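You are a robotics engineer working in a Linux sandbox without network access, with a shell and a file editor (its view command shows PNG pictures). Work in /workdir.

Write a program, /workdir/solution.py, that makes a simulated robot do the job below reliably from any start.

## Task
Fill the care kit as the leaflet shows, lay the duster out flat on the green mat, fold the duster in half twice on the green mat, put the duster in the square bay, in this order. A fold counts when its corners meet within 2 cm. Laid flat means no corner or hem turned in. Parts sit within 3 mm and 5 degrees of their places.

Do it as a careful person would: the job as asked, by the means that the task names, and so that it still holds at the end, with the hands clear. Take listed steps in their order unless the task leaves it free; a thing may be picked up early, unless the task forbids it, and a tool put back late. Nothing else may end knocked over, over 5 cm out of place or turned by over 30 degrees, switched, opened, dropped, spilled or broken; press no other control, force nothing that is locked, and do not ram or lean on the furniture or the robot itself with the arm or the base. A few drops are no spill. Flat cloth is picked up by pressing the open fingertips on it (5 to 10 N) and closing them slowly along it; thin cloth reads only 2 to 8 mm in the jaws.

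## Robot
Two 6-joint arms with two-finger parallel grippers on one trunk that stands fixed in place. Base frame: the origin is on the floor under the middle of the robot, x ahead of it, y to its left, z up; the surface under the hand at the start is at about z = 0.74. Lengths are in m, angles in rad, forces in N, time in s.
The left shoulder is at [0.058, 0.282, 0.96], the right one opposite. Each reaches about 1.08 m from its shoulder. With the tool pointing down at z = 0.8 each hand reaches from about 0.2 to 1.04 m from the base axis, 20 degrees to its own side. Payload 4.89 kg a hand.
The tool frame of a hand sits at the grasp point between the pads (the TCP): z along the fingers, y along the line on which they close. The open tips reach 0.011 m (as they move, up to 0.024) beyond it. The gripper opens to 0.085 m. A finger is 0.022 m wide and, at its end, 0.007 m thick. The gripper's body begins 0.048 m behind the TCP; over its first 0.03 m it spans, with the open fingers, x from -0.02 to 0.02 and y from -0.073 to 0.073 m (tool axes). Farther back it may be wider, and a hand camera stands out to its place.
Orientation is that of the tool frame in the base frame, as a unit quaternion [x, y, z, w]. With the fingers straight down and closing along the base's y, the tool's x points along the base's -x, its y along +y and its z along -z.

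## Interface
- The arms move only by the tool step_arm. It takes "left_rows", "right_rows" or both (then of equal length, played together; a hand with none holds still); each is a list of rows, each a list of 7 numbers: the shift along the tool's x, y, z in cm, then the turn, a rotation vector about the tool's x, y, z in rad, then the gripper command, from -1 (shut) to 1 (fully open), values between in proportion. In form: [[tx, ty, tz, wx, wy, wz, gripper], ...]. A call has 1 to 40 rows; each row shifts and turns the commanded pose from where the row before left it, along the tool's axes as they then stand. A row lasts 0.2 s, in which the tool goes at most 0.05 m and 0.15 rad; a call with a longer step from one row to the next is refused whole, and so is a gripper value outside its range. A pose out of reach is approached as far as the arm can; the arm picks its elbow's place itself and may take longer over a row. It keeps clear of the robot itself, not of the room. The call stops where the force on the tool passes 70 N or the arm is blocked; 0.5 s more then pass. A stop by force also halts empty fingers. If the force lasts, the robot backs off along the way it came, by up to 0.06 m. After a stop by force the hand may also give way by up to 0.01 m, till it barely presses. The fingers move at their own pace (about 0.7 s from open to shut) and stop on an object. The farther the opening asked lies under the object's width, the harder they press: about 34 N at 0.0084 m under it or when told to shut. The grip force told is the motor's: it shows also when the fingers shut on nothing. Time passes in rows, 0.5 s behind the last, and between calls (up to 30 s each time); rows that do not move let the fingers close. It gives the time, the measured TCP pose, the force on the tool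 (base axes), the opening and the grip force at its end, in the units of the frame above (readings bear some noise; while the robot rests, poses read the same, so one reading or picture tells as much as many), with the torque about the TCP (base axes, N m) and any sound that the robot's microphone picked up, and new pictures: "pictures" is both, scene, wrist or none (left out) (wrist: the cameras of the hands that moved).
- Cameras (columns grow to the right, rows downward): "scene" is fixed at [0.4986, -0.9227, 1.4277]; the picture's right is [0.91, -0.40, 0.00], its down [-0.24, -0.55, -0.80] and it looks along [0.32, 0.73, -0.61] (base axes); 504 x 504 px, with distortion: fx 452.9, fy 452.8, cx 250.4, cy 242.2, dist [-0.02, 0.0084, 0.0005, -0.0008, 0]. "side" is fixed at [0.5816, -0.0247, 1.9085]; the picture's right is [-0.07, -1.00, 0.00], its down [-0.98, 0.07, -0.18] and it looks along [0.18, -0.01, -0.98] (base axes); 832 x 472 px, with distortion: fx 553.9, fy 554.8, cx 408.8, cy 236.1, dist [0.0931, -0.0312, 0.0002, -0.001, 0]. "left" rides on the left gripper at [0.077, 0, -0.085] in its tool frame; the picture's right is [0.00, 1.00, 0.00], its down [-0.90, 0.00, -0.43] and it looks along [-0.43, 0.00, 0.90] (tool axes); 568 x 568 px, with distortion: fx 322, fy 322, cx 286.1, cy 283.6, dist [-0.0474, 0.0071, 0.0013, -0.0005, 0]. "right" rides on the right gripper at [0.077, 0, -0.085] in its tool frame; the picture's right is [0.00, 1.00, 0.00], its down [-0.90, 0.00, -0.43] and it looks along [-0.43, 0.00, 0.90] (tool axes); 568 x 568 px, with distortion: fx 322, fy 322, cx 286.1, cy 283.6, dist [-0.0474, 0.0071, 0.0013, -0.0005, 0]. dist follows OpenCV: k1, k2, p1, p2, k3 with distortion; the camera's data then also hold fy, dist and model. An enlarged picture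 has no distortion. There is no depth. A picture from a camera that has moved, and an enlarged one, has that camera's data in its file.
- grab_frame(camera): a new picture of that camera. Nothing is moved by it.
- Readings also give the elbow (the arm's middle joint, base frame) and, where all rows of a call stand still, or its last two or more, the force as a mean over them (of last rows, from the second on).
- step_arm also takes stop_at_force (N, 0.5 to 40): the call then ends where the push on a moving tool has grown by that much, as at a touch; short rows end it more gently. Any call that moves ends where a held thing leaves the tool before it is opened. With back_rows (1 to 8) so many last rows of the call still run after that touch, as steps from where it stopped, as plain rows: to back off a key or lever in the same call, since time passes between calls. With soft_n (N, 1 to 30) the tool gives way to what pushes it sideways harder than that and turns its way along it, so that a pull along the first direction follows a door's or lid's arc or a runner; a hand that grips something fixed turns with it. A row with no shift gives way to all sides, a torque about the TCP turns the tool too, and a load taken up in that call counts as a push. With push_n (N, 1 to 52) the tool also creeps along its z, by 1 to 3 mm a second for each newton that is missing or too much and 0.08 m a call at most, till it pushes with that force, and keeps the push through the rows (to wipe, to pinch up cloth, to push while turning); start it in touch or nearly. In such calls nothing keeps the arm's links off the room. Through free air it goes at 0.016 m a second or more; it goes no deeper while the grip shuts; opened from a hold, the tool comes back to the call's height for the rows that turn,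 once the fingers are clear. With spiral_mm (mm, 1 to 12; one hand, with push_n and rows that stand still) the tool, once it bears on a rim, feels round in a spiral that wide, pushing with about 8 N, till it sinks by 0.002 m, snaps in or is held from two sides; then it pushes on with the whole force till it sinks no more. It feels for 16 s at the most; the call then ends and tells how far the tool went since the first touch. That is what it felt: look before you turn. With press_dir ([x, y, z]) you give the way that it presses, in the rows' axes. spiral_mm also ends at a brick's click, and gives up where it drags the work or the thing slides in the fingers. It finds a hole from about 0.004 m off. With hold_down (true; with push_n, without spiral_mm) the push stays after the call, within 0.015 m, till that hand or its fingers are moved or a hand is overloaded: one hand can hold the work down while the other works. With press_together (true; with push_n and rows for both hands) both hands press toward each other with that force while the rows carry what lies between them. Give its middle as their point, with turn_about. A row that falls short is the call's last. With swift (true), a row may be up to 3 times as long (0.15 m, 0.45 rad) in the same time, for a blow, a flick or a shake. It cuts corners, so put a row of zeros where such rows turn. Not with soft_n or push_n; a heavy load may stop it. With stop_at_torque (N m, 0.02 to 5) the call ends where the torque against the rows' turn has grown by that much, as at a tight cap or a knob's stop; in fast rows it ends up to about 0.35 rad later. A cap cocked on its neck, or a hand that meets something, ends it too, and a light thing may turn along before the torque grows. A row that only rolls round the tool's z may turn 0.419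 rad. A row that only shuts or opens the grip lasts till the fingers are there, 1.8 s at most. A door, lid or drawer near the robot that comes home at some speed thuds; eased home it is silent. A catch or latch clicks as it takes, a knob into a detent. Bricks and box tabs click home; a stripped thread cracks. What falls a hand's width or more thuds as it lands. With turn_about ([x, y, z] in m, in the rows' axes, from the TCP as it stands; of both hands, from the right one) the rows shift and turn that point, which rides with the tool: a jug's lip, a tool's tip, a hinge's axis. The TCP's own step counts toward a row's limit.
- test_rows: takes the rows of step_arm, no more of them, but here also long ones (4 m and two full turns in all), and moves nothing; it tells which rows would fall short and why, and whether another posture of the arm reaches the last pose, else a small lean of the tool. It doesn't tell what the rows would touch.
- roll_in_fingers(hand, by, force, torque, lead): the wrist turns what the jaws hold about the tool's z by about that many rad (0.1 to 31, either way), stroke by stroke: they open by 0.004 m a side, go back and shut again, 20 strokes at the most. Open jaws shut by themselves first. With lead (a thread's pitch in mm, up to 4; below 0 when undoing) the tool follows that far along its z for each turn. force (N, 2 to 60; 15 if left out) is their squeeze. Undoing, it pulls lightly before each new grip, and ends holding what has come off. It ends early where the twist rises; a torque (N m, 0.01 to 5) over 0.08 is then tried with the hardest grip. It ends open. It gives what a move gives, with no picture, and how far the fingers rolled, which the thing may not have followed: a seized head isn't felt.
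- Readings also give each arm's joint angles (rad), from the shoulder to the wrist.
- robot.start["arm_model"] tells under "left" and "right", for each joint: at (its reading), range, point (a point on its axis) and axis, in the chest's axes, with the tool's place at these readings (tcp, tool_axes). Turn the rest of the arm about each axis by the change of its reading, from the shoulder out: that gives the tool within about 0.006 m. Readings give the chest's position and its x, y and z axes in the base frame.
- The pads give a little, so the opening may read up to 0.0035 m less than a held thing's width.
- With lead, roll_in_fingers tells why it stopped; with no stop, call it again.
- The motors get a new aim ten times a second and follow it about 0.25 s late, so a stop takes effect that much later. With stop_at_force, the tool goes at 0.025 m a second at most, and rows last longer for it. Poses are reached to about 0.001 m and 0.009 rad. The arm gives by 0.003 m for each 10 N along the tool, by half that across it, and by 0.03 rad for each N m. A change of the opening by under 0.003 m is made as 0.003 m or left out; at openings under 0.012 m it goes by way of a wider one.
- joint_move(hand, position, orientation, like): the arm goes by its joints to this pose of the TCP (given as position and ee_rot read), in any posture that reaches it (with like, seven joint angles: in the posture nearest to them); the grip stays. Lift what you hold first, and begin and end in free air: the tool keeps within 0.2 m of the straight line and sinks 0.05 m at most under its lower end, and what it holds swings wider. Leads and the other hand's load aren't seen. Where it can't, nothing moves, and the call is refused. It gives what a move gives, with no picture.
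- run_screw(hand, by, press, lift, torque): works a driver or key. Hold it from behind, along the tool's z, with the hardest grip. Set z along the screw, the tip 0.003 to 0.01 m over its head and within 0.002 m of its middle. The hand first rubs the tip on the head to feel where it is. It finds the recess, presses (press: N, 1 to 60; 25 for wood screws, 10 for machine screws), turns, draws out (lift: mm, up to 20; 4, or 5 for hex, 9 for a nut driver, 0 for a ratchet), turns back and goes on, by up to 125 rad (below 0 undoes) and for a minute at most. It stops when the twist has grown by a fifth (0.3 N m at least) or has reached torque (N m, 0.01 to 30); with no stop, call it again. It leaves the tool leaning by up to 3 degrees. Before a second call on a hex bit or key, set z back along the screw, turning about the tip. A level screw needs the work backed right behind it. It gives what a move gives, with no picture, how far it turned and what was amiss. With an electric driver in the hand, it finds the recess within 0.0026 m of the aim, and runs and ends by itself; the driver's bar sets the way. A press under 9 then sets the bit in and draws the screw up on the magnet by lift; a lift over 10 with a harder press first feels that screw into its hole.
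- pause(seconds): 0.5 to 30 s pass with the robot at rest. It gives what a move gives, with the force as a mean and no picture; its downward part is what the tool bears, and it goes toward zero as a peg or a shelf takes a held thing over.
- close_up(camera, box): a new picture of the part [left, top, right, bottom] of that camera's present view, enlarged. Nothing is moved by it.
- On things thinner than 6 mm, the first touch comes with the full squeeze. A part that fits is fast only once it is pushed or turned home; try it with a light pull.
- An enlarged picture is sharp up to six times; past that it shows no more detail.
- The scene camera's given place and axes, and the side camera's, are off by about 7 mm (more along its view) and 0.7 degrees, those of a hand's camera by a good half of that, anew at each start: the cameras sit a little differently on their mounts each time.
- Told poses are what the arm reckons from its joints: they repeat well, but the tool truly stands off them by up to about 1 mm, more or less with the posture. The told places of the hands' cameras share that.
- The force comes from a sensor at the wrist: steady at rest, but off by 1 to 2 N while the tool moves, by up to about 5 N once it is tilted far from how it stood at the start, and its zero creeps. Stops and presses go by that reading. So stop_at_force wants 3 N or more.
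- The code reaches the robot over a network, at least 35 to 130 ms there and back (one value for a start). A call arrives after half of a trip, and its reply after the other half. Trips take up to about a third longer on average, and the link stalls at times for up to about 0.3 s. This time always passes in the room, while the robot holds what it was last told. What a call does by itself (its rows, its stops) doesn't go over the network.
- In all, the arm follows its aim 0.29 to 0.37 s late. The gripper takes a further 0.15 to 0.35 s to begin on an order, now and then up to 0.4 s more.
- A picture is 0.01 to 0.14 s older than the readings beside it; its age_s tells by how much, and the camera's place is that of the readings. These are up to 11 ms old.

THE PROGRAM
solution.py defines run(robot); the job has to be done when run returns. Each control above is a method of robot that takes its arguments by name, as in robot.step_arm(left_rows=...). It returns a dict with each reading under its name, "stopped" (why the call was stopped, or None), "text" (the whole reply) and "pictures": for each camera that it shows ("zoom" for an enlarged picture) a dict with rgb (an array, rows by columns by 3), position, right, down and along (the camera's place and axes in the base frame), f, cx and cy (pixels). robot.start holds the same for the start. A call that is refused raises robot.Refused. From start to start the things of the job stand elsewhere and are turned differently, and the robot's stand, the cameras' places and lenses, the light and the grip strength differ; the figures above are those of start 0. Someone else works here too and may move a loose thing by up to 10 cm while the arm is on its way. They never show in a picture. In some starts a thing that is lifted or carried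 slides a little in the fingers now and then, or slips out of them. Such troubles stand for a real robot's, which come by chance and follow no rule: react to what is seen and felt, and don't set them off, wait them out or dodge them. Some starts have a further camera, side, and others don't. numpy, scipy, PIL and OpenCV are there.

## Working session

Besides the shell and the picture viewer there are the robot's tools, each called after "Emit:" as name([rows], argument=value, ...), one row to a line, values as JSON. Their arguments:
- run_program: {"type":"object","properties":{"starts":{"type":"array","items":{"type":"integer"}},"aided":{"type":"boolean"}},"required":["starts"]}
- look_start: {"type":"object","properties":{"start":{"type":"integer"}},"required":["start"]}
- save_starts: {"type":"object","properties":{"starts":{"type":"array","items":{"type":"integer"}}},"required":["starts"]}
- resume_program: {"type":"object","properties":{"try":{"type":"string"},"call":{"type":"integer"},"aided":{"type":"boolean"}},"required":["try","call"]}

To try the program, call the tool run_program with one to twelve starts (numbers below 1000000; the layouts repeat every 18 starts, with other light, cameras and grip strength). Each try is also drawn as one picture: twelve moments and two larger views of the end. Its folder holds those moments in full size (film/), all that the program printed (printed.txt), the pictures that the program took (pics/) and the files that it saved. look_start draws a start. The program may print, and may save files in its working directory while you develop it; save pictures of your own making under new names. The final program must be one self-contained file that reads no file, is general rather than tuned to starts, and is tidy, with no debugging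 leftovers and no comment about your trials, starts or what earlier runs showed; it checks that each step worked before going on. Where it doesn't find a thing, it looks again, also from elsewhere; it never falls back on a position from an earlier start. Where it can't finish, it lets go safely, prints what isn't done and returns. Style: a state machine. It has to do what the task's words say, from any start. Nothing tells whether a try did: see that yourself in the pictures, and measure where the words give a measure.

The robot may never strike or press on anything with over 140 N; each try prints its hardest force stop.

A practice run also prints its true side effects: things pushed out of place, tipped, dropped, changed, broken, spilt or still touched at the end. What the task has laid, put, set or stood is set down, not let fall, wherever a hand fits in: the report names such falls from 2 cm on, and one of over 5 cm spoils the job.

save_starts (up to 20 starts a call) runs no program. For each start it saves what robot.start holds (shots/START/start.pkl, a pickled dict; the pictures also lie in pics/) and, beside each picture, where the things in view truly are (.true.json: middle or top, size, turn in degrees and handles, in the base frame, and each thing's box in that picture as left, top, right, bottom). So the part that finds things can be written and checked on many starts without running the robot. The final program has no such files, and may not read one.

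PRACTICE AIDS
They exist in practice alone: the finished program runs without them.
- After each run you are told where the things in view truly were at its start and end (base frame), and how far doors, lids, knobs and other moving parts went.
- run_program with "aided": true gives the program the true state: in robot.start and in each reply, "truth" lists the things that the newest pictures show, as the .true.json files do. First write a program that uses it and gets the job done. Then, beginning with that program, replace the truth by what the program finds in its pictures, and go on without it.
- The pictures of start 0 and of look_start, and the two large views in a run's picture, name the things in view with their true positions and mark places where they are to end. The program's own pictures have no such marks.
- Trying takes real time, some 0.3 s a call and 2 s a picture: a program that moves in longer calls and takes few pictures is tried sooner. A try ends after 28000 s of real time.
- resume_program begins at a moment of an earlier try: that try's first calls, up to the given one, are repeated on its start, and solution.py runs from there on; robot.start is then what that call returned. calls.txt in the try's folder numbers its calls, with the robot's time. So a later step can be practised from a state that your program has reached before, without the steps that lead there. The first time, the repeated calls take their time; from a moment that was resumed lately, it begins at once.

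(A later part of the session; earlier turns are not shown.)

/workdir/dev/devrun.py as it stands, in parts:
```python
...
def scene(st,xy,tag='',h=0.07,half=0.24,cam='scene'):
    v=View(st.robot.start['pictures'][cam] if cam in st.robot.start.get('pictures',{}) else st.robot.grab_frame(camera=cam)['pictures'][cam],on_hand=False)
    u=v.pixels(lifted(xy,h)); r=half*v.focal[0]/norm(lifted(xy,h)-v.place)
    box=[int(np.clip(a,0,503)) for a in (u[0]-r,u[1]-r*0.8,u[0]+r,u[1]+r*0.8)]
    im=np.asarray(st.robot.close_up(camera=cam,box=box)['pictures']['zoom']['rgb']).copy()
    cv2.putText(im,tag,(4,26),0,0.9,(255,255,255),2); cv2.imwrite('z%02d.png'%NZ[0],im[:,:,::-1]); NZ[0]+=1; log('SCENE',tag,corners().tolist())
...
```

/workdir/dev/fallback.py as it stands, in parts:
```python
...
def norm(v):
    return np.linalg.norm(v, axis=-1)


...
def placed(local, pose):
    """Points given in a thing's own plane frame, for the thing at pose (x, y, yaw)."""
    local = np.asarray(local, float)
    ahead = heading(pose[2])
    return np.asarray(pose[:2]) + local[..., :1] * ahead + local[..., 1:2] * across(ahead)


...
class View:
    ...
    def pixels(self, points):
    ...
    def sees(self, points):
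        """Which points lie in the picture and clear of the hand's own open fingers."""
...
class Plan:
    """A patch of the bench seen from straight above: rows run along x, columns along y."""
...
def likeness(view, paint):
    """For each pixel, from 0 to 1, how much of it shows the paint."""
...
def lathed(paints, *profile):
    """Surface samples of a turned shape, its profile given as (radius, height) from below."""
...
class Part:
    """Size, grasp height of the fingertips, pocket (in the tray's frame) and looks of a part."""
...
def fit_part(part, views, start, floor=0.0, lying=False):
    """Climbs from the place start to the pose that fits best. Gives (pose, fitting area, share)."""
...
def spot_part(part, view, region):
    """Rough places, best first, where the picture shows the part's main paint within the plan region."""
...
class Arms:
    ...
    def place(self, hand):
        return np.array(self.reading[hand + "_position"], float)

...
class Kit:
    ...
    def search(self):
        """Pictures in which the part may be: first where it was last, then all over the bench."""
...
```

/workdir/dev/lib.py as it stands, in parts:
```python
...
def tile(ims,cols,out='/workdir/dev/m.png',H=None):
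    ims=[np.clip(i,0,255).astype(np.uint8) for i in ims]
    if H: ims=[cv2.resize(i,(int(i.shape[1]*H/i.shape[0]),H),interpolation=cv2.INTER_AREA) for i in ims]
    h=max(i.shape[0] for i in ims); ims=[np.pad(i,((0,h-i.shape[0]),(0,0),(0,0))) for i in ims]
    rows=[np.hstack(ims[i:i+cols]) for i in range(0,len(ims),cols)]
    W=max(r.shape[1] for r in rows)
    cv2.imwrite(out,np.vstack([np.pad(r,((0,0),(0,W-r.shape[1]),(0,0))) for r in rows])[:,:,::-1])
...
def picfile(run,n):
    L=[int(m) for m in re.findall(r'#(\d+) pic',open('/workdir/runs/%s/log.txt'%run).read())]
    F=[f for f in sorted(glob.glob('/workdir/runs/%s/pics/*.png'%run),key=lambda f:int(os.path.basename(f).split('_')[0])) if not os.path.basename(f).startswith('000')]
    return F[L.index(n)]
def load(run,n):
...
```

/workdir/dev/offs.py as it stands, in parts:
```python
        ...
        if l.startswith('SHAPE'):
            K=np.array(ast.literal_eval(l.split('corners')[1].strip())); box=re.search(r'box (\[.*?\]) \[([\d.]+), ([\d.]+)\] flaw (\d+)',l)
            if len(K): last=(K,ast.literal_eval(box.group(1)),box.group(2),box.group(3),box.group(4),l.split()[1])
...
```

```bash
cd /workdir; cat src/e_shape.py src/b_view.py | sed -n 1,215p; sed -n '/^check_bay/,$p' runs/060_start99/log.txt | cut -c1-200 | head -30
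```

```text
# ---------------------------------------------------------------- the duster's outline

# A pointed place of the outline: its angle, and the direction in which the cloth lies from it.
# A flat one is where two straight edges would meet squarely; cut is how far the cloth stays short of that.
Tip = namedtuple("Tip", "xy angle inward flat cut", defaults=(False, 0.0))
STEP = 0.002


def is_yellow(view):
    red, blue = view.tone @ RED, view.tone @ BLUE
    return (red + 0.3 * blue < -0.07) & (blue < 0.04) & (red > -0.26) & (red < 0.17)


class Shape:
    """The duster as seen from above. Of several views, the steepest has the say at each place."""

    def __init__(self, views, plan):
        points = lifted(plan.xy, 0.003)
        votes, seen = np.zeros((2, *plan.xy.shape[:2]))
        for view in views:
            weight = view.sees(points) / (0.05 + norm(plan.xy - view.place[:2])) ** 4
            votes += weight * (view.at(view.pixels(points), is_yellow(view).astype(np.float32)) - 0.49)
            seen += weight
        mask = largest(morph(morph(votes > 0, cv2.MORPH_CLOSE, 1), cv2.MORPH_OPEN, 1))
        mask = ndimage.binary_fill_holes(mask)
        self.views = views
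        self.area = mask.sum() * plan.cell ** 2 / DUSTER_SIDE ** 2
        self.found = self.area > 0.03
        if self.found:
            self.unseen = plan.xy[morph(mask, cv2.MORPH_DILATE, 3) & (seen == 0)]
            self.middle = plan.xy[mask].mean(0)
            self.outline = self.even_outline(plan.outline(mask))
            self.length = max(self.span_from(xy) for xy in self.outline[::2])
            self.pose, self.half = self.fit_box()
            self.flaw = self.gap_to(placed(box_outline(*self.half, 25, trim=0.025)[0], self.pose)).max()
            self.open = self.area > 0.84 and self.flaw < 0.022
            self.tips = self.find_corners()
            self.tips += [tip for tip in (self.box_corners() if self.open else self.find_tips())
                          if all(norm(tip.xy - corner.xy) > 0.03 for corner in self.tips)]

    @staticmethod
    def even_outline(border):
        """The border, smoothed and with evenly spaced points."""
        border = ndimage.gaussian_filter1d(border, 1.0, axis=0, mode="wrap")
        closed = np.vstack([border, border[:1]])
        run = np.append(0, np.cumsum(norm(np.diff(closed, axis=0))))
        return np.column_stack([np.interp(np.arange(0, run[-1], STEP), run, axis) for axis in closed.T])

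    def angles(self, arm):
        """At each point of the outline: the inner angle between the points so far on and back, and its middle."""
        on, back = (np.roll(self.outline, way * int(arm / STEP), 0) - self.outline for way in (-1, 1))
        start = np.arctan2(on[:, 1], on[:, 0])
        angle = (np.arctan2(back[:, 1], back[:, 0]) - start) % (2 * np.pi)
        return angle, start + angle / 2

    def find_tips(self):
        sharp = self.angles(0.014)[0]
        angle, middle = self.angles(0.028)
        both = sharp + angle
        peaks = (both == ndimage.minimum_filter1d(both, 21, mode="wrap")) & (both < np.radians(295))
        return [Tip(self.outline[i], angle[i], heading(middle[i])) for i in np.flatnonzero(peaks)]

    def edge_lines(self, way):
        """For each point of the outline, the line through a stretch further on or back: middle, direction, scatter."""
        steps = np.arange(9, 41)
        stretch = self.outline[(np.arange(len(self.outline))[:, None] + way * steps) % len(self.outline)]
        middle = stretch.mean(1)
        direction = unit(np.einsum("k,nkj->nj", steps - steps.mean(), stretch))
        return middle, direction, np.einsum("nkj,nj->nk", stretch - middle[:, None], across(direction)).std(1)

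    def find_corners(self):
        (a, on, rough_on), (b, back, rough_back) = self.edge_lines(1), self.edge_lines(-1)
        angle = np.arctan2(np.sum(across(on) * back, -1), np.sum(on * back, -1))
        meet = a + on * (np.sum((b - a) * across(back), -1) / np.minimum(np.sum(on * across(back), -1), -0.1))[:, None]
        rough = np.maximum(rough_on, rough_back)
        flaw = np.abs(angle - np.pi / 2) / 0.3 + rough / 0.002 + norm(meet - self.outline) / 0.01
        good = (np.abs(angle - np.pi / 2) < 0.27) & (rough < 0.0022) & (norm(meet - self.outline) < 0.022)
        peaks = good & (flaw == ndimage.minimum_filter1d(np.where(good, flaw, np.inf), 41, mode="wrap"))
        return [Tip(meet[i], angle[i], unit(on[i] + back[i]), True, self.gap_to(meet[i])) for i in np.flatnonzero(peaks)]

    def span_from(self, xy):
        return norm(self.outline - xy).max()

    def gap_to(self, points):
        return norm(np.asarray(points)[..., None, :] - self.outline).min(-1)

    def fit_box(self):
        """The rectangle that the outline follows: its pose and its half sides."""
        centre, size, degrees = cv2.minAreaRect(self.outline.astype(np.float32))
        yaw = wrap(np.radians(degrees), np.pi / 2)
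        size = size if abs(wrap(np.radians(degrees) - yaw, np.pi)) < 0.1 else size[::-1]

        def misses(s):
            return np.max(np.abs(placed(self.outline - s[:2], (0, 0, -s[2]))) - s[3:], axis=1)

        box = least_squares(misses, [*centre, yaw, *np.divide(size, 2)], loss="cauchy", f_scale=0.003, x_scale=0.001).x
        return box[:3], box[3:]

    def box_corners(self):
        places = placed(self.half * np.array([(1, 1), (-1, 1), (-1, -1), (1, -1)]), self.pose)
        return [Tip(xy, np.pi / 2, unit(self.pose[:2] - xy), True, self.gap_to(xy)) for xy in places]

    def nearest(self, xy):
        return self.outline[np.argmin(norm(self.outline - xy))]

    def lies_within(self, pose, half):
        return (np.abs(placed(self.outline - pose[:2], (0, 0, -pose[2]))) < half).all()


# ---------------------------------------------------------------- pictures

RED, BLUE, LIGHT = np.eye(3)
BENCH_TONE = np.array([0.24, -0.48, 4.92])


def tones(rgb):
    """Log colour: red over green, blue over green, and brightness."""
    logs = np.log(rgb + 4.0)
    return np.stack([logs[..., 0] - logs[..., 1], logs[..., 2] - logs[..., 1], logs[..., 1]], -1)


class View:
    """A picture with its camera.

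    mount corrects the camera's told place (shift and turn, in its own axes). bench is the tone in
    which this camera shows the bench; all tones are reckoned from it, which takes out a colour cast.
    """

    def __init__(self, picture, on_hand=True, mount=None, bench=None):
        self.rgb = np.asarray(picture["rgb"], np.float32)
        self.tone = tones(cv2.GaussianBlur(self.rgb, (0, 0), 0.8)) - (BENCH_TONE if bench is None else bench)
        self.likeness = {}
        self.told_place = np.asarray(picture["position"], float)
        self.told_axes = np.column_stack([picture[k] for k in ("right", "down", "along")])
        self.focal = np.array([picture["f"], picture.get("fy", picture["f"])], float)
        self.centre = np.array([picture["cx"], picture["cy"]], float)
        self.dist = np.asarray(picture.get("dist", np.zeros(5)), float)
        self.on_hand = on_hand
        self.set_mount(np.zeros(6) if mount is None else mount)

    def set_mount(self, mount):
        self.place = self.told_place + self.told_axes @ mount[:3]
        self.axes = self.told_axes @ Rot.from_rotvec(mount[3:]).as_matrix()

    def _slopes(self, points):
        local = (np.asarray(points, float) - self.place) @ self.axes
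        return local[..., :2] / np.maximum(local[..., 2:], 1e-3)

    def pixels(self, points):
        slopes = np.clip(self._slopes(points), -2, 2)
        x, y = slopes[..., 0], slopes[..., 1]
        k1, k2, p1, p2, k3 = self.dist
        r2 = x * x + y * y
        k = 1 + r2 * (k1 + r2 * (k2 + r2 * k3))
        bent = np.stack([x * k + 2 * p1 * x * y + p2 * (r2 + 2 * x * x),
                         y * k + p1 * (r2 + 2 * y * y) + 2 * p2 * x * y], -1)
        return bent * self.focal + self.centre

    def sees(self, points):
        """Which points lie in the picture and clear of the hand's own open fingers."""
        uv, slopes = self.pixels(points), self._slopes(points)
        rows, columns = self.rgb.shape[:2]
        seen = (uv > 1).all(-1) & (uv < (columns - 2, rows - 2)).all(-1)
        seen &= (np.abs(slopes) < 1.5).all(-1)
        if self.on_hand:
            seen &= (slopes[..., 1] < 0.11) | (np.abs(slopes[..., 0]) < 0.27) & (slopes[..., 1] < 0.55)
        return seen

    def at(self, uv, image):
        """Interpolated values of an image of the picture's size at these pixels."""
        flat = np.asarray(uv, np.float32).reshape(-1, 2)
        padded = np.pad(flat, ((0, -len(flat) % 1024), (0, 0))).reshape(-1, 1024, 2)
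        values = cv2.remap(image, padded, None, cv2.INTER_LINEAR, borderMode=cv2.BORDER_REPLICATE)
        return values.reshape(-1, *image.shape[2:])[:len(flat)].reshape(uv.shape[:-1] + image.shape[2:])

    def tones_at(self, points):
        return self.at(self.pixels(points), self.tone.astype(np.float32))

    def onto(self, uv, z):
        """Where the rays through these pixels meet the level z."""
        slopes = cv2.undistortPoints(((uv - self.centre) / self.focal).reshape(-1, 1, 2),
                                     np.eye(3), self.dist).reshape(-1, 2)
        rays = np.column_stack([slopes, np.ones(len(slopes))]) @ self.axes.T
        return self.place[:2] + rays[:, :2] * ((z - self.place[2]) / rays[:, 2])[:, None]


class Plan:
    """A patch of the bench seen from straight above: rows run along x, columns along y."""

    def __init__(self, centre, half_x, half_y, cell):
        self.cell = cell
        self.origin = np.asarray(centre[:2], float) - (half_x, half_y)
        shape = int(2 * half_x / cell) + 1, int(2 * half_y / cell) + 1
        self.xy = self.origin + cell * np.moveaxis(np.indices(shape), 0, -1)

    def outline(self, mask):
        """The outer border of the mask's largest piece, anticlockwise as seen from above."""
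        borders, _ = cv2.findContours(mask.astype(np.uint8), cv2.RETR_EXTERNAL, cv2.CHAIN_APPROX_NONE)
        border = self.origin + self.cell * max(borders, key=cv2.contourArea)[:, 0, ::-1]
        return border if cv2.contourArea(border.astype(np.float32), True) > 0 else border[::-1]


def is_green(tone):
    return (tone @ RED < -0.35) & (tone @ BLUE < 0.6) & (tone @ LIGHT > -1.6)


def is_wood(tone, cast=0.3):
    """Whether a tone is the bench's, seen with so much colour cast at most."""
    return (np.abs(tone @ RED) < cast) & (np.abs(tone @ BLUE) < 0.2 + cast / 2) & (tone @ LIGHT > -0.85)


def largest(mask):
    labels, count = ndimage.label(mask)
check_bay() -> check_all
   #384 t=910/1935 look<view_pockets<check_kit  r[0.8863, -0.2837, 0.8857] F[-0.8, -0.5, -0.9] w85.1 
   #385 pic right tin[0.883, -0.203, 0.758] brush[0.884, -0.261, 0.761] bottle[0.884, -0.308, 0.784] slicker[0.884, -0.349, 0.776] tray[0.78, -0.27, 0.751]
fit_tray(V,[0.7806, -0.2702, 0.0037],()) -> [0.7806, -0.2703, 0.0031]
is_seated(brush,V) -> True
is_seated(tin,V) -> True
is_seated(slicker,V) -> True
is_seated(bottle,V) -> False
check_kit() -> find_part
   #386 t=912/1940 look<search<find_part  l[0.6993, 0.3695, 1.04] F[0.1, 0.7, 0.3] w85.1 
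   #387 pic left tin[0.883, -0.203, 0.758] brush[0.884, -0.261, 0.761] bottle[0.884, -0.308, 0.784] slicker[0.884, -0.349, 0.776] tray[0.78, -0.27, 0.751]
   #388 t=915/1946 look<search<find_part  r[0.7307, -0.1112, 1.0403] F[0.3, -1.0, -1.2] w85.1 
   #389 pic right tin[0.883, -0.203, 0.758] brush[0.884, -0.261, 0.761] bottle[0.884, -0.308, 0.784] slicker[0.884, -0.349, 0.776] tray[0.78, -0.27, 0.751]
   #390 t=918/1950 look<inspect  r[0.8937, -0.3061, 0.8755] F[-0.1, -0.6, -1.0] w85.1 
   #391 pic right tin[0.883, -0.203, 0.758] brush[0.884, -0.261, 0.761] bottle[0.884, -0.308, 0.784] slicker[0.884, -0.349, 0.776] tray[0.78, -0.27, 0.751]
inspect(bottle,[0.8633, -0.3058, 6.125],V) -> ([0.8637, -0.3138, 0.175],0.026,True)
find_part() -> stand_part_up
   #392 t=921/1957 rest<stand_part_up  l[0.6208, 0.4403, 0.9793] F[0.6, -0.5, -0.1] w85.1 
   #393 t=926/1962 stand_part_up  r[0.8673, -0.3133, 0.8751] F[-0.2, -0.3, -1.0] w56.3 
   TEXT right hand out of reach, approached as far as the arm can: row 22 (row 22: joint 3 at its end (1 is at the shoulder); short by 0.0 m and 0.14 rad)
   #394 t=927/1963 let_go<lost<stand_part_up  r[0.8666, -0.3132, 0.8744] F[-0.3, -0.5, -0.7] w56.3 
stand_part_up() -> find_part
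   #395 t=933/1969 look<search<find_part  r[0.8369, -0.3137, 0.9593] F[0.0, -1.0, -1.9] w85.1 
   #396 pic right tin[0.883, -0.203, 0.758] brush[0.884, -0.261, 0.761] bottle[0.884, -0.308, 0.784] slicker[0.884, -0.349, 0.776] tray[0.78, -0.27, 0.751]
   #397 t=935/1973 look<inspect  r[0.9097, -0.3179, 0.8753] F[-0.5, -0.5, -1.1] w85.1 
   #398 pic right tin[0.883, -0.203, 0.758] brush[0.884, -0.261, 0.761] bottle[0.884, -0.308, 0.784] slicker[0.884, -0.349, 0.776] tray[0.78, -0.27, 0.751]
inspect(bottle,[0.8796, -0.3177, 0.325],V) -> ([0.8648, -0.3199, 0.4562],0.026,True)
find_part() -> stand_part_up
   #399 t=937/1976 rest<stand_part_up  l[0.6207, 0.4404, 0.9809] F[0.8, 1.1, 0.0] w85.1 
   #400 t=942/1982 stand_part_up  r[0.8655, -0.3191, 0.875] F[0.0, -0.7, -0.3] w56.3 
```

```bash
cd /workdir; cat dev/lib.py | sed -n 1,60p; for s in 97 99 100 101 102 103 104 105 106 107; do echo $s $(grep -E "feed_into_jaws<(pack|fold_again)  r" runs/060_start$s/log.txt | grep -o "w[0-9.]* *$" | tr '\n' ' '); done; grep -n "pic right" runs/060_start99/log.txt | grep -B1 -A1 "0.784" | cut -c1-40 | head -8; ls runs/060_start99/pics | tail -5;  ls runs/060_start99/pics | wc -l
```

```text
import glob,os,pickle,json,time,sys
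for _f in sorted(glob.glob('/workdir/src/[a-y]_*.py')): exec(compile(open(_f).read(),_f,'exec'))
np.set_printoptions(precision=4,suppress=True,linewidth=200)
def tile(ims,cols,out='/workdir/dev/m.png',H=None):
    ims=[np.clip(i,0,255).astype(np.uint8) for i in ims]
    if H: ims=[cv2.resize(i,(int(i.shape[1]*H/i.shape[0]),H),interpolation=cv2.INTER_AREA) for i in ims]
    h=max(i.shape[0] for i in ims); ims=[np.pad(i,((0,h-i.shape[0]),(0,0),(0,0))) for i in ims]
    rows=[np.hstack(ims[i:i+cols]) for i in range(0,len(ims),cols)]
    W=max(r.shape[1] for r in rows)
    cv2.imwrite(out,np.vstack([np.pad(r,((0,0),(0,W-r.shape[1]),(0,0))) for r in rows])[:,:,::-1])
import re,ast
def picfile(run,n):
    L=[int(m) for m in re.findall(r'#(\d+) pic',open('/workdir/runs/%s/log.txt'%run).read())]
    F=[f for f in sorted(glob.glob('/workdir/runs/%s/pics/*.png'%run),key=lambda f:int(os.path.basename(f).split('_')[0])) if not os.path.basename(f).startswith('000')]
    return F[L.index(n)]
def load(run,n):
    f=picfile(run,n); p=json.load(open(f[:-3]+'json')); p['rgb']=cv2.imread(f)[:,:,::-1]; h=f.split('_')[-1][:-4]
    txt=open('/workdir/runs/%s/log.txt'%run).read()
    cal='/workdir/runs/%s/cal.pkl'%run
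    if os.path.exists(cal):
        C=pickle.load(open(cal,'rb')); return View(p,mount=C['mount'][h],bench=C['bench'][h])
    M=[ast.literal_eval(m) for m in re.findall(r'fit_mat.*-> (.*)',txt)]
    rgb=cv2.imread(picfile(run,3 if h=='left' else 10))[:,:,::-1].astype(np.float32)
    return View(p,mount=np.array(M[h=='right'][1]),bench=np.median(tones(rgb[is_wood(rgb)]),0))
97 w36.0 w2.5 w36.3 w6.8
99 w36.4 w2.5 w36.4 w4.5
100 w36.5 w2.5 w36.5 w4.0
101 w36.3 w2.3 w35.7 w4.0
102 w35.8 w2.6 w35.5 w12.8
103 w36.5 w2.4 w36.0 w7.2
104 w36.3 w2.5 w36.0 w4.7
105 w36.0 w2.4 w36.4 w4.4
106 w36.0 w2.3 w36.5 w5.2
107 w35.9 w2.4 w35.6 w4.1
209:   #148 pic right tin[0.883, -0.203,
233:   #167 pic right tin[0.883, -0.203,
239:   #169 pic right tin[0.883, -0.203,
335:   #226 pic right tin[0.883, -0.203,
338:   #228 pic right tin[0.883, -0.203,
340:   #230 pic right tin[0.883, -0.203,
362:   #248 pic right tin[0.883, -0.203,
364:   #250 pic right tin[0.883, -0.203,
503_right.png
509_right.json
509_right.png
511_right.json
511_right.png
214
```

```bash
cd /workdir; cat > dev/t1.py <<'E'
exec(open('/workdir/dev/lib.py').read())
def pf(run,n):
    return glob.glob('/workdir/runs/%s/pics/%03d_*.png'%(run,n))
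print(open('/workdir/runs/060_start99/calls.txt').read().split('\n')[380:388]); print(sorted(os.listdir('/workdir/runs/060_start99/pics'))[140:160])
E
python3 dev/t1.py; grep -c " pic " runs/060_start99/log.txt
```

```text
['381 904.8 s step_arm', '382 907.3 s step_arm', '383 907.4 s grab_frame', '384 910.0 s step_arm', '385 910.1 s grab_frame', '386 912.3 s step_arm', '387 912.4 s grab_frame', '388 915.4 s step_arm']
['373_left.json', '373_left.png', '376_right.json', '376_right.png', '378_right.json', '378_right.png', '382_left.json', '382_left.png', '384_left.json', '384_left.png', '392_right.json', '392_right.png', '407_right.json', '407_right.png', '409_right.json', '409_right.png', '411_right.json', '411_right.png', '415_left.json', '415_left.png']
102
```

```bash
cd /workdir; sed -i "s/if not os.path.basename(f).startswith('000')\]/if not os.path.basename(f).startswith('000') and 'zoom' not in f]/" dev/lib.py; cat > dev/t1.py <<'E'
exec(open('/workdir/dev/lib.py').read())
run='060_start99'; B=PARTS[3]; ims=[]
txt=open('/workdir/runs/%s/log.txt'%run).read()
ns=[int(m) for m in re.findall(r'view_pockets.*\n\s+#(\d+) pic',txt)]
print(ns)
for n in ns[3:7]:
    v=load(run,n); pocket=placed(B.pocket,np.array([0.7806,-0.2703,0.003]))
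    print(n,picfile(run,n),fit_part(B,[v],pocket,TRAY_FLOOR),pocket)
    ims.append(v.rgb)
    ims.append(np.dstack([likeness(v,'amber'),likeness(v,'label'),likeness(v,'black')])*255)
tile(ims,4,H=400)
E
python3 dev/t1.py
```

```text
[51, 91, 127, 167, 169, 369, 385]
167 /workdir/runs/060_start99/pics/203_right.png (array([ 0.8869, -0.3088,  0.    ]), np.float64(2555.789149354167), np.float64(0.6939122875682587)) [ 0.8839 -0.3075]
169 /workdir/runs/060_start99/pics/205_right.png (array([ 0.887 , -0.3086,  0.    ]), np.float64(2478.881453472705), np.float64(0.692706501648641)) [ 0.8839 -0.3075]
369 /workdir/runs/060_start99/pics/422_right.png (array([ 0.887 , -0.3086,  0.    ]), np.float64(2515.721114061318), np.float64(0.7036167816923883)) [ 0.8839 -0.3075]
385 /workdir/runs/060_start99/pics/439_right.png (array([ 0.8879, -0.3088,  0.    ]), np.float64(2492.5043721468683), np.float64(0.7003953522234515)) [ 0.8839 -0.3075]
```

View /workdir/dev/m.png

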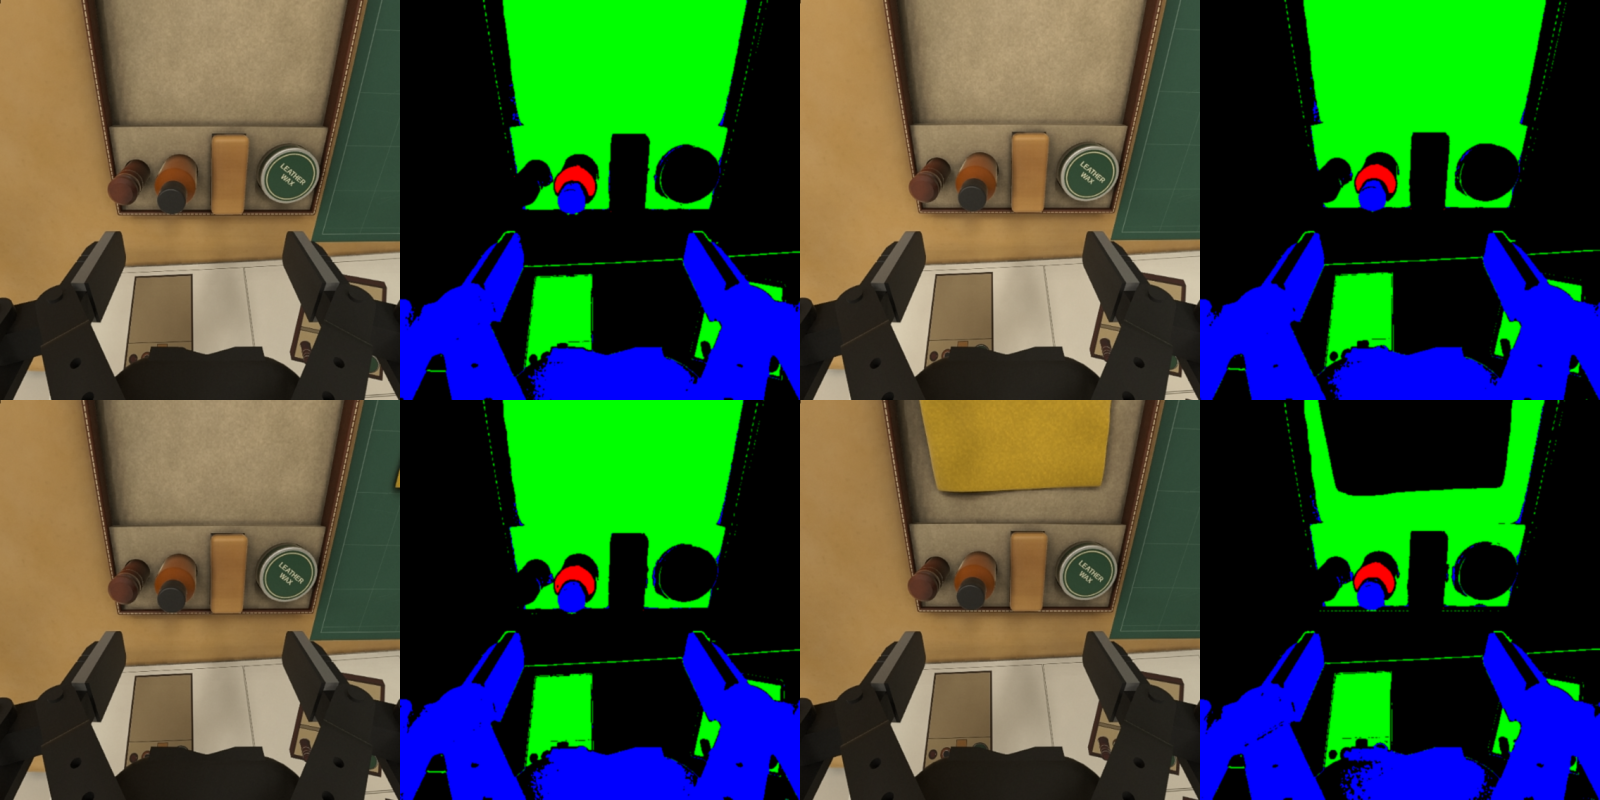

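```bash
cd /workdir; cat > dev/t1.py <<'E'
exec(open('/workdir/dev/lib.py').read())
ims=[]
def crop(run,n,xyz,r=70):
    v=load(run,n); u=v.pixels(np.array(xyz)).astype(int); im=np.pad(v.rgb,((r,r),(r,r),(0,0)))[u[1]:u[1]+2*r,u[0]:u[0]+2*r]
    im=cv2.resize(im,(380,380),interpolation=cv2.INTER_CUBIC).clip(0,255).astype(np.uint8); cv2.putText(im,'%s #%d'%(run[4:],n),(4,16),0,0.5,(255,255,255),1); ims.append(im)
def truth(run,n,name):
    l=[l for l in open('/workdir/runs/%s/log.txt'%run) if '#%d pic'%n in l][0]; print(n,re.search(name+r'\[.*?\]( TILT\d+)?',l).group(0)); return ast.literal_eval(re.search(name+r'(\[.*?\])',l).group(1))
for run,n,name,r in (('060_start98',181,'bottle',100),('060_start98',190,'bottle',100),('060_start98',188,'bottle',100),('060_start98',169,'bottle',100),('060_start100',138,'slicker',70),('060_start100',150,'slicker',70),('060_start100',154,'slicker',80),('060_start98',129,'slicker',70)):
    try: crop(run,n,truth(run,n,name),r)
    except Exception as e: print(n,e)
tile(ims,4)
E
python3 dev/t1.py; python3 - <<'E'
import json,glob
f=glob.glob('/workdir/shots/*/pics/*scene.true.json')[0] if glob.glob('/workdir/shots/*/pics/*scene.true.json') else glob.glob('/workdir/shots/*/**/*.true.json',recursive=True)[0]
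for t in json.load(open(f)) if isinstance(json.load(open(f)),list) else json.load(open(f)).get('things',[]): print(str(t)[:400])
E
```

```text
181 bottle[0.838, -0.482, 0.762] TILT90
190 bottle[0.838, -0.482, 0.762] TILT90
188 bottle[0.838, -0.482, 0.762] TILT90
169 bottle[0.7, -0.108, 0.779]
138 slicker[0.754, -0.18, 0.752] TILT90
150 slicker[0.699, -0.107, 0.771] TILT180
154 slicker[0.699, -0.107, 0.771] TILT180
129 slicker[0.715, -0.136, 0.771]
{'name': 'wax tin', 'centre': [0.725, 0.244, 0.753], 'size': [0.055, 0.055, 0.026], 'yaw': -62.0, 'tilt': 0, 'foot_top_z': [0.74, 0.766], 'box': [196, 198, 217, 218]}
{'name': 'horsehair brush', 'centre': [0.645, 0.254, 0.756], 'size': [0.032, 0.076, 0.032], 'yaw': 6.0, 'tilt': 0, 'foot_top_z': [0.74, 0.772], 'box': [169, 194, 184, 220]}
{'name': 'balm bottle', 'centre': [0.671, 0.442, 0.779], 'size': [0.034, 0.034, 0.078], 'yaw': -17.0, 'tilt': 0, 'foot_top_z': [0.74, 0.818], 'box': [178, 149, 191, 177]}
{'name': 'edge slicker', 'centre': [0.757, 0.354, 0.771], 'size': [0.024, 0.024, 0.062], 'yaw': 117.0, 'tilt': 0, 'foot_top_z': [0.74, 0.802], 'box': [211, 168, 220, 190]}
{'name': 'duster', 'centre': [0.907, 0.333, 0.762], 'corners': [[0.871, 0.445, 0.756], [0.869, 0.446, 0.741], [0.922, 0.244, 0.755], [0.981, 0.27, 0.779]], 'top_z': 0.813, 'own_corners': [[0.869, 0.446, 0.741], [0.887, 0.329, 0.741], [0.985, 0.302, 0.742], [0.839, 0.326, 0.741]], 'lies_open': 0.18, 'box': [246, 158, 300, 204]}
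{'name': 'green mat', 'top': [0.79, 0.04, 0.74], 'size': [0.38, 0.38], 'yaw': -90.0}
{'name': 'square bay', 'top': [0.738, -0.27, 0.745], 'size': [0.2, 0.205], 'yaw': -90.0}
{'name': 'care kit tray', 'centre': [0.78, -0.27, 0.751], 'size': [0.21, 0.3, 0.022], 'yaw': -90.0, 'tilt': 0, 'foot_top_z': [0.74, 0.762], 'box': [169, 314, 343, 432]}
```

View /workdir/dev/m.png

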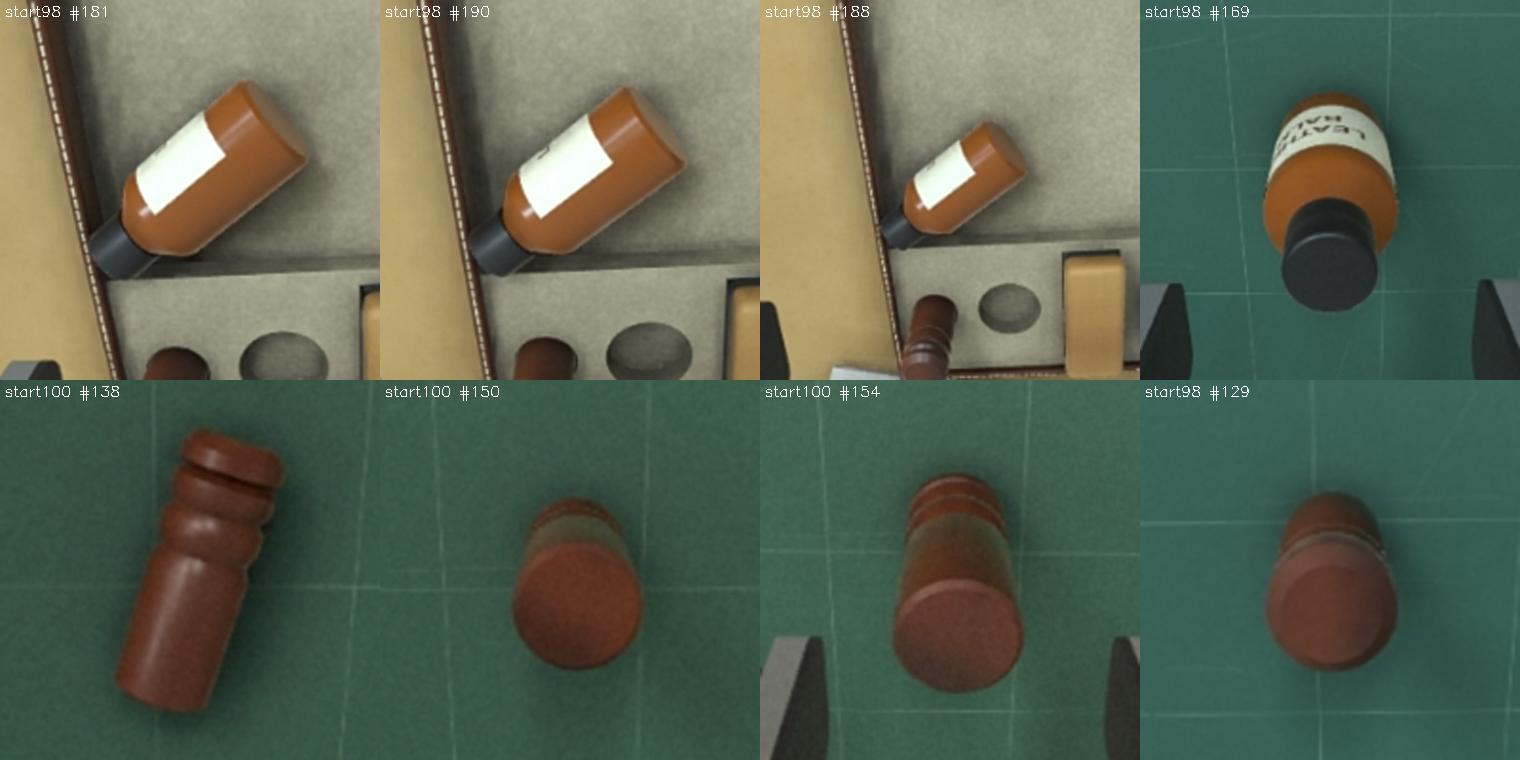

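```bash
cd /workdir; cat > dev/t2.py <<'E'
import re,glob,ast
import numpy as np
for f in sorted(glob.glob('/workdir/runs/01[4-7]_*/log.txt')+glob.glob('/workdir/runs/060_*/log.txt')):
    L=open(f).read().split('\n'); g=None; name=None
    for i,l in enumerate(L):
        m=re.match(r'inspect\((\w+)',l)
        if m: name=m.group(1)
        m=re.search(r'#\d+ t=\S+ grasp<\w+  [lr](\[.*?\]) F.* w([\d.]+)',l)
        if m: g=np.array(ast.literal_eval(m.group(1))); w=float(m.group(2))
        m=re.search(r"#(\d+) t=\S+ bring_to_stage<stage_part \{.*?\} [lr](\[.*?\]) F.* w([\d.]+)",l)
        if m:
            p=np.array(ast.literal_eval(m.group(2))); t=[x for x in L[i:i+12] if ' pic ' in x]
            q=re.search(name+r'(\[.*?\])( TILT\d+)?',t[0]) if t else None
            d=(np.array(ast.literal_eval(q.group(1)))[:2]-p[:2])*1000 if q else np.zeros(2)
            if abs(p[2]-g[2])>0.0015 or np.abs(d).max()>3.5: print(f[14:-8],m.group(1),name,'stage dz %.1f'%(1000*(p[2]-g[2])),'dxy',d.round(),'dw %.1f'%(float(m.group(3))-w),q and q.group(2))
        m=re.match(r'seat\(.*,([\d.]+)\) -> (\w+)',l)
        if m:
            S=[x for x in L[i-10:i] if re.search(r'seat<insert',x) and 'settle' not in x]; z=[ast.literal_eval(re.search(r' r(\[.*?\])',x).group(1))[2] for x in S]
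            if abs(z[-1]-float(m.group(1)))>0.0015 or len(S)>3: print(f[14:-8],name,'seat',m.group(2),(1000*(np.array(z)-float(m.group(1)))).round(1))
E
python3 dev/t2.py; cat src/d_tray.py | head -30
```

```text
015_start0 brush seat False [15.6  3.7  3.6  3.4]
015_start0 brush seat True [16.1  2.2  2.   1.8]
015_start90 55 brush stage dz -17.2 dxy [0. 1.] dw 0.0 None
015_start90 brush seat True [15.5 10.5  1.9]
016_start0 brush seat True [16.  10.8 10.5 -0.1]
016_start0 slicker seat True [16.1  4.7]
016_start26 brush seat True [16.4 10.5  2.6]
016_start3 brush seat True [16.4 10.5  5.7]
016_start3 187 slicker stage dz 3.0 dxy [ 0. -5.] dw -0.3 None
016_start3 225 slicker stage dz -2.1 dxy [-0. -0.] dw 0.0 None
016_start3 slicker seat True [16.5 11.3  6.9]
016_start3 260 slicker stage dz -5.1 dxy [ 0. -1.] dw 0.0 None
016_start3 slicker seat True [15.8 11.8 11.8 -0.1]
016_start3 296 slicker stage dz -4.9 dxy [-0. -1.] dw 0.0 None
016_start3 slicker seat True [15.6 11.9 11.9 -0.1]
016_start35 tin seat True [16.8 10.4  5.1]
016_start35 slicker seat True [15.4 11.2  6.4]
016_start90 146 brush stage dz 2.7 dxy [ 0. -0.] dw 0.0 None
016_start90 tin seat True [16.   6.8]
017_start0 brush seat True [15.8 10.8  5.7]
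017_start1 slicker seat True [15.6 11.9 11.8 -0.2]
017_start35 brush seat True [16.3 13.7 13.3  2.7]
017_start35 slicker seat True [15.6 11.   3.2]
017_start63 brush seat True [15.5 11.   5.3]
060_start100 brush seat True [16.1 10.8 10.6 -0.1]
060_start100 tin seat True [16.6 11.8 11.6 -0.3]
060_start100 slicker seat True [16.9  9.6  3.9]
060_start100 184 bottle stage dz 15.3 dxy [5. 0.] dw -0.3 None
060_start100 378 slicker stage dz -5.3 dxy [ 0. -1.] dw 0.0  TILT180
060_start100 slicker seat True [15.9 13.2  8.8  3. ]
060_start107 brush seat True [17.  11.4 10.8  0.3]
060_start96 slicker seat False [26.3 26.3 26.  19.2]
060_start98 brush seat True [15.5 14.9  4.6]
060_start98 tin seat True [15.6 10.   5.1]


# ---------------------------------------------------------------- the tray

TRAY_HALF = np.array([0.15, 0.105])
TRAY_WALL, TRAY_HEIGHT, TRAY_FLOOR = 0.004, 0.022, 0.005
INSERT_HEIGHT, INSERT_EDGE = 0.017, 0.06
BAY_MIDDLE, BAY_HALF = np.array([-0.042, 0.0]), 0.1


def spot_tray(view, mat):
    """Rough pose of the tray, its pockets at the far end, or None."""
    plan = Plan(placed((0.0, -0.33), mat), 0.3, 0.3, 0.003)
    points = lifted(plan.xy, INSERT_HEIGHT)
    felt, hide = (view.at(view.pixels(points), likeness(view, paint)) for paint in ("felt", "rosewood"))
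    votes = view.sees(points) * (2 * np.maximum(felt, hide) - 1).astype(np.float32)
    size = TRAY_HALF[::-1] * 2 / plan.cell
    best, pose = 0.3 * size.prod(), None
    for yaw in mat[2] + np.radians(np.arange(-40, 41, 2)):
        stencil = np.zeros((131, 131), np.float32)
        cv2.fillConvexPoly(stencil, cv2.boxPoints(((65, 65), size, -np.degrees(yaw))).round().astype(int), 1)
        score = cv2.filter2D(votes, -1, stencil * size.prod() / stencil.sum(), borderType=cv2.BORDER_CONSTANT)
        if score.max() > best:
            best = score.max()
            pose = np.append(plan.xy[np.unravel_index(score.argmax(), score.shape)], yaw)
    return pose


def tray_edges(view, pose, empty):
    """Edges of the tray as (image that rises across them, points, normals, least slope, weight)."""
```

```bash
cd /workdir; nproc; cat > dev/t3.py <<'E'
exec(open('/workdir/dev/lib.py').read())
from multiprocessing import Pool
PAINTS['white']=((RED,-0.3,-0.05),(BLUE,0.12,0.5),(LIGHT,0.3,1.5))
old=PARTS[3]
def mk(skin): return Part("bottle",0.034,0.034,0.078,0.019,(0.1032,-0.0375),skin)
foot=lathed(["amber"],(0.0,0.0),(0.017,0.0),(0.017,0.012)); sh=lathed(["amber"],(0.017,0.046),(0.017,0.052),(0.011,0.06)); cap=lathed(["black"],(0.0105,0.061),(0.0105,0.078),(0.0,0.078))
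M={'old':old,'omit':mk([sh,foot,cap]),'white':mk([sh,foot,cap,lathed(["amber","white"],(0.017,0.012),(0.017,0.046))])}
def work(run):
    out=[]; L=open('/workdir/runs/%s/log.txt'%run).read().split('\n'); c=pickle.load(open('/workdir/runs/%s/cal.pkl'%run,'rb'))['mat']; seen=Counter()
    for i,l in enumerate(L):
        m=re.search(r'#(\d+) pic (\w+) .*bottle(\[.*?\])( TILT\d+)?',l)
        if not m or int(m.group(1))<15: continue
        t=np.array(ast.literal_eval(m.group(3))); lying=bool(m.group(4)); kind=re.search(r'look<(\w+)|(grasp)',L[i-1])
        kind=kind and (kind.group(1) or kind.group(2))
        if kind not in('inspect','view_pockets','search','grasp'): continue
        key=kind,tuple(t.round(2)); seen[key]+=1
        if seen[key]>2: continue
        v=load(run,int(m.group(1)))
        if not v.sees(t+[[0,0,0.04],[0,0,-0.03]]).all() or norm(v.place[:2]-t[:2])>0.25: continue
        floor=round(t[2]-0.74-(0.017 if lying else 0.039),3); row=[]
        for k,p in M.items():
            pose,area,share=fit_part(p,[v],t[:2]+(0.003,0.003),floor,lying)
            other=fit_part(p,[v],t[:2],floor,not lying)
            false=0
            if kind=='search':
                for xy in spot_part(p,v,Plan(c[:2],0.25,0.75,0.004)):
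                    for ly in (False,True):
                        f=fit_part(p,[v],xy,0.0,ly)
                        if norm(f[0][:2]-t[:2])>0.05 and f[1]>100: false=max(false,f[2])
            row+=[1000*norm(pose[:2]-t[:2]),share,other[2],false,area]
        out.append((kind+('L' if lying else 'T' if floor>0 else ''),row))
    return out
R=sum(Pool(8).map(work,['060_start%d'%s for s in range(96,108)]),[])
for kind in sorted({k for k,_ in R}):
    A=np.array([r for k,r in R if k==kind]); print(kind,len(A))
    for j,k in enumerate(M):
        a=A[:,5*j:5*j+5]; print('   %-6s err med %.1f max %.1f  share min %.2f med %.2f  other max %.2f margin min %.2f false max %.2f area min %d'%(k,np.median(a[:,0]),a[:,0].max(),a[:,1].min(),np.median(a[:,1]),a[:,2].max(),(a[:,1]-a[:,2]).min(),a[:,3].max(),a[:,4].min()))
E
time OMP_NUM_THREADS=1 timeout 550 python3 dev/t3.py
```

```text
2
grasp 12
   old    err med 2.1 max 3.3  share min 0.75 med 0.83  other max 0.59 margin min 0.24 false max 0.00 area min 3978
   omit   err med 1.2 max 2.6  share min 0.73 med 0.79  other max 0.51 margin min 0.24 false max 0.00 area min 3242
   white  err med 1.8 max 3.1  share min 0.64 med 0.69  other max 0.52 margin min 0.23 false max 0.00 area min 3404
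graspT 1
   old    err med 1.2 max 1.2  share min 0.69 med 0.69  other max 0.92 margin min -0.23 false max 0.00 area min 4627
   omit   err med 0.5 max 0.5  share min 0.64 med 0.64  other max 0.26 margin min 0.39 false max 0.00 area min 4365
   white  err med 0.5 max 0.5  share min 0.61 med 0.61  other max 0.26 margin min 0.35 false max 0.00 area min 4397
inspect 15
   old    err med 1.5 max 3.2  share min 0.63 med 0.79  other max 0.63 margin min 0.03 false max 0.00 area min 2482
   omit   err med 1.1 max 2.0  share min 0.57 med 0.74  other max 0.51 margin min 0.24 false max 0.00 area min 1546
   white  err med 1.5 max 2.7  share min 0.41 med 0.68  other max 0.42 margin min 0.07 false max 0.00 area min 1573
inspectL 2
   old    err med 48.8 max 49.1  share min 0.75 med 0.76  other max 0.47 margin min 0.28 false max 0.00 area min 4896
   omit   err med 2.1 max 2.2  share min 0.63 med 0.65  other max 0.37 margin min 0.26 false max 0.00 area min 1731
   white  err med 2.0 max 3.0  share min 0.72 med 0.72  other max 0.49 margin min 0.22 false max 0.00 area min 3931
inspectT 3
   old    err med 2.6 max 3.0  share min 0.73 med 0.78  other max 0.94 margin min -0.14 false max 0.00 area min 2881
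   omit   err med 1.1 max 2.4  share min 0.73 med 0.77  other max 0.50 margin min 0.26 false max 0.00 area min 2736
   white  err med 2.2 max 2.4  share min 0.66 med 0.66  other max 0.31 margin min 0.35 false max 0.00 area min 2787
search 22
   old    err med 2.2 max 3.8  share min 0.64 med 0.70  other max 0.61 margin min 0.08 false max 0.00 area min 618
   omit   err med 1.1 max 2.7  share min 0.59 med 0.65  other max 0.42 margin min 0.25 false max 0.00 area min 482
   white  err med 1.9 max 3.6  share min 0.45 med 0.57  other max 0.41 margin min 0.10 false max 0.00 area min 500
searchL 2
   old    err med 48.5 max 49.5  share min 0.77 med 0.77  other max 0.51 margin min 0.27 false max 0.00 area min 2214
   omit   err med 2.3 max 2.7  share min 0.58 med 0.62  other max 0.37 margin min 0.30 false max 0.00 area min 736
   white  err med 2.5 max 3.5  share min 0.65 med 0.69  other max 0.43 margin min 0.25 false max 0.00 area min 1617
view_pocketsT 22
   old    err med 1.5 max 3.0  share min 0.69 med 0.82  other max 0.94 margin min -0.20 false max 0.00 area min 2384
   omit   err med 1.1 max 2.5  share min 0.70 med 0.78  other max 0.44 margin min 0.28 false max 0.00 area min 2170
   white  err med 1.6 max 2.5  share min 0.60 med 0.64  other max 0.35 margin min 0.28 false max 0.00 area min 2204
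real	0m15.724s
user	0m28.878s
sys	0m0.874s
```

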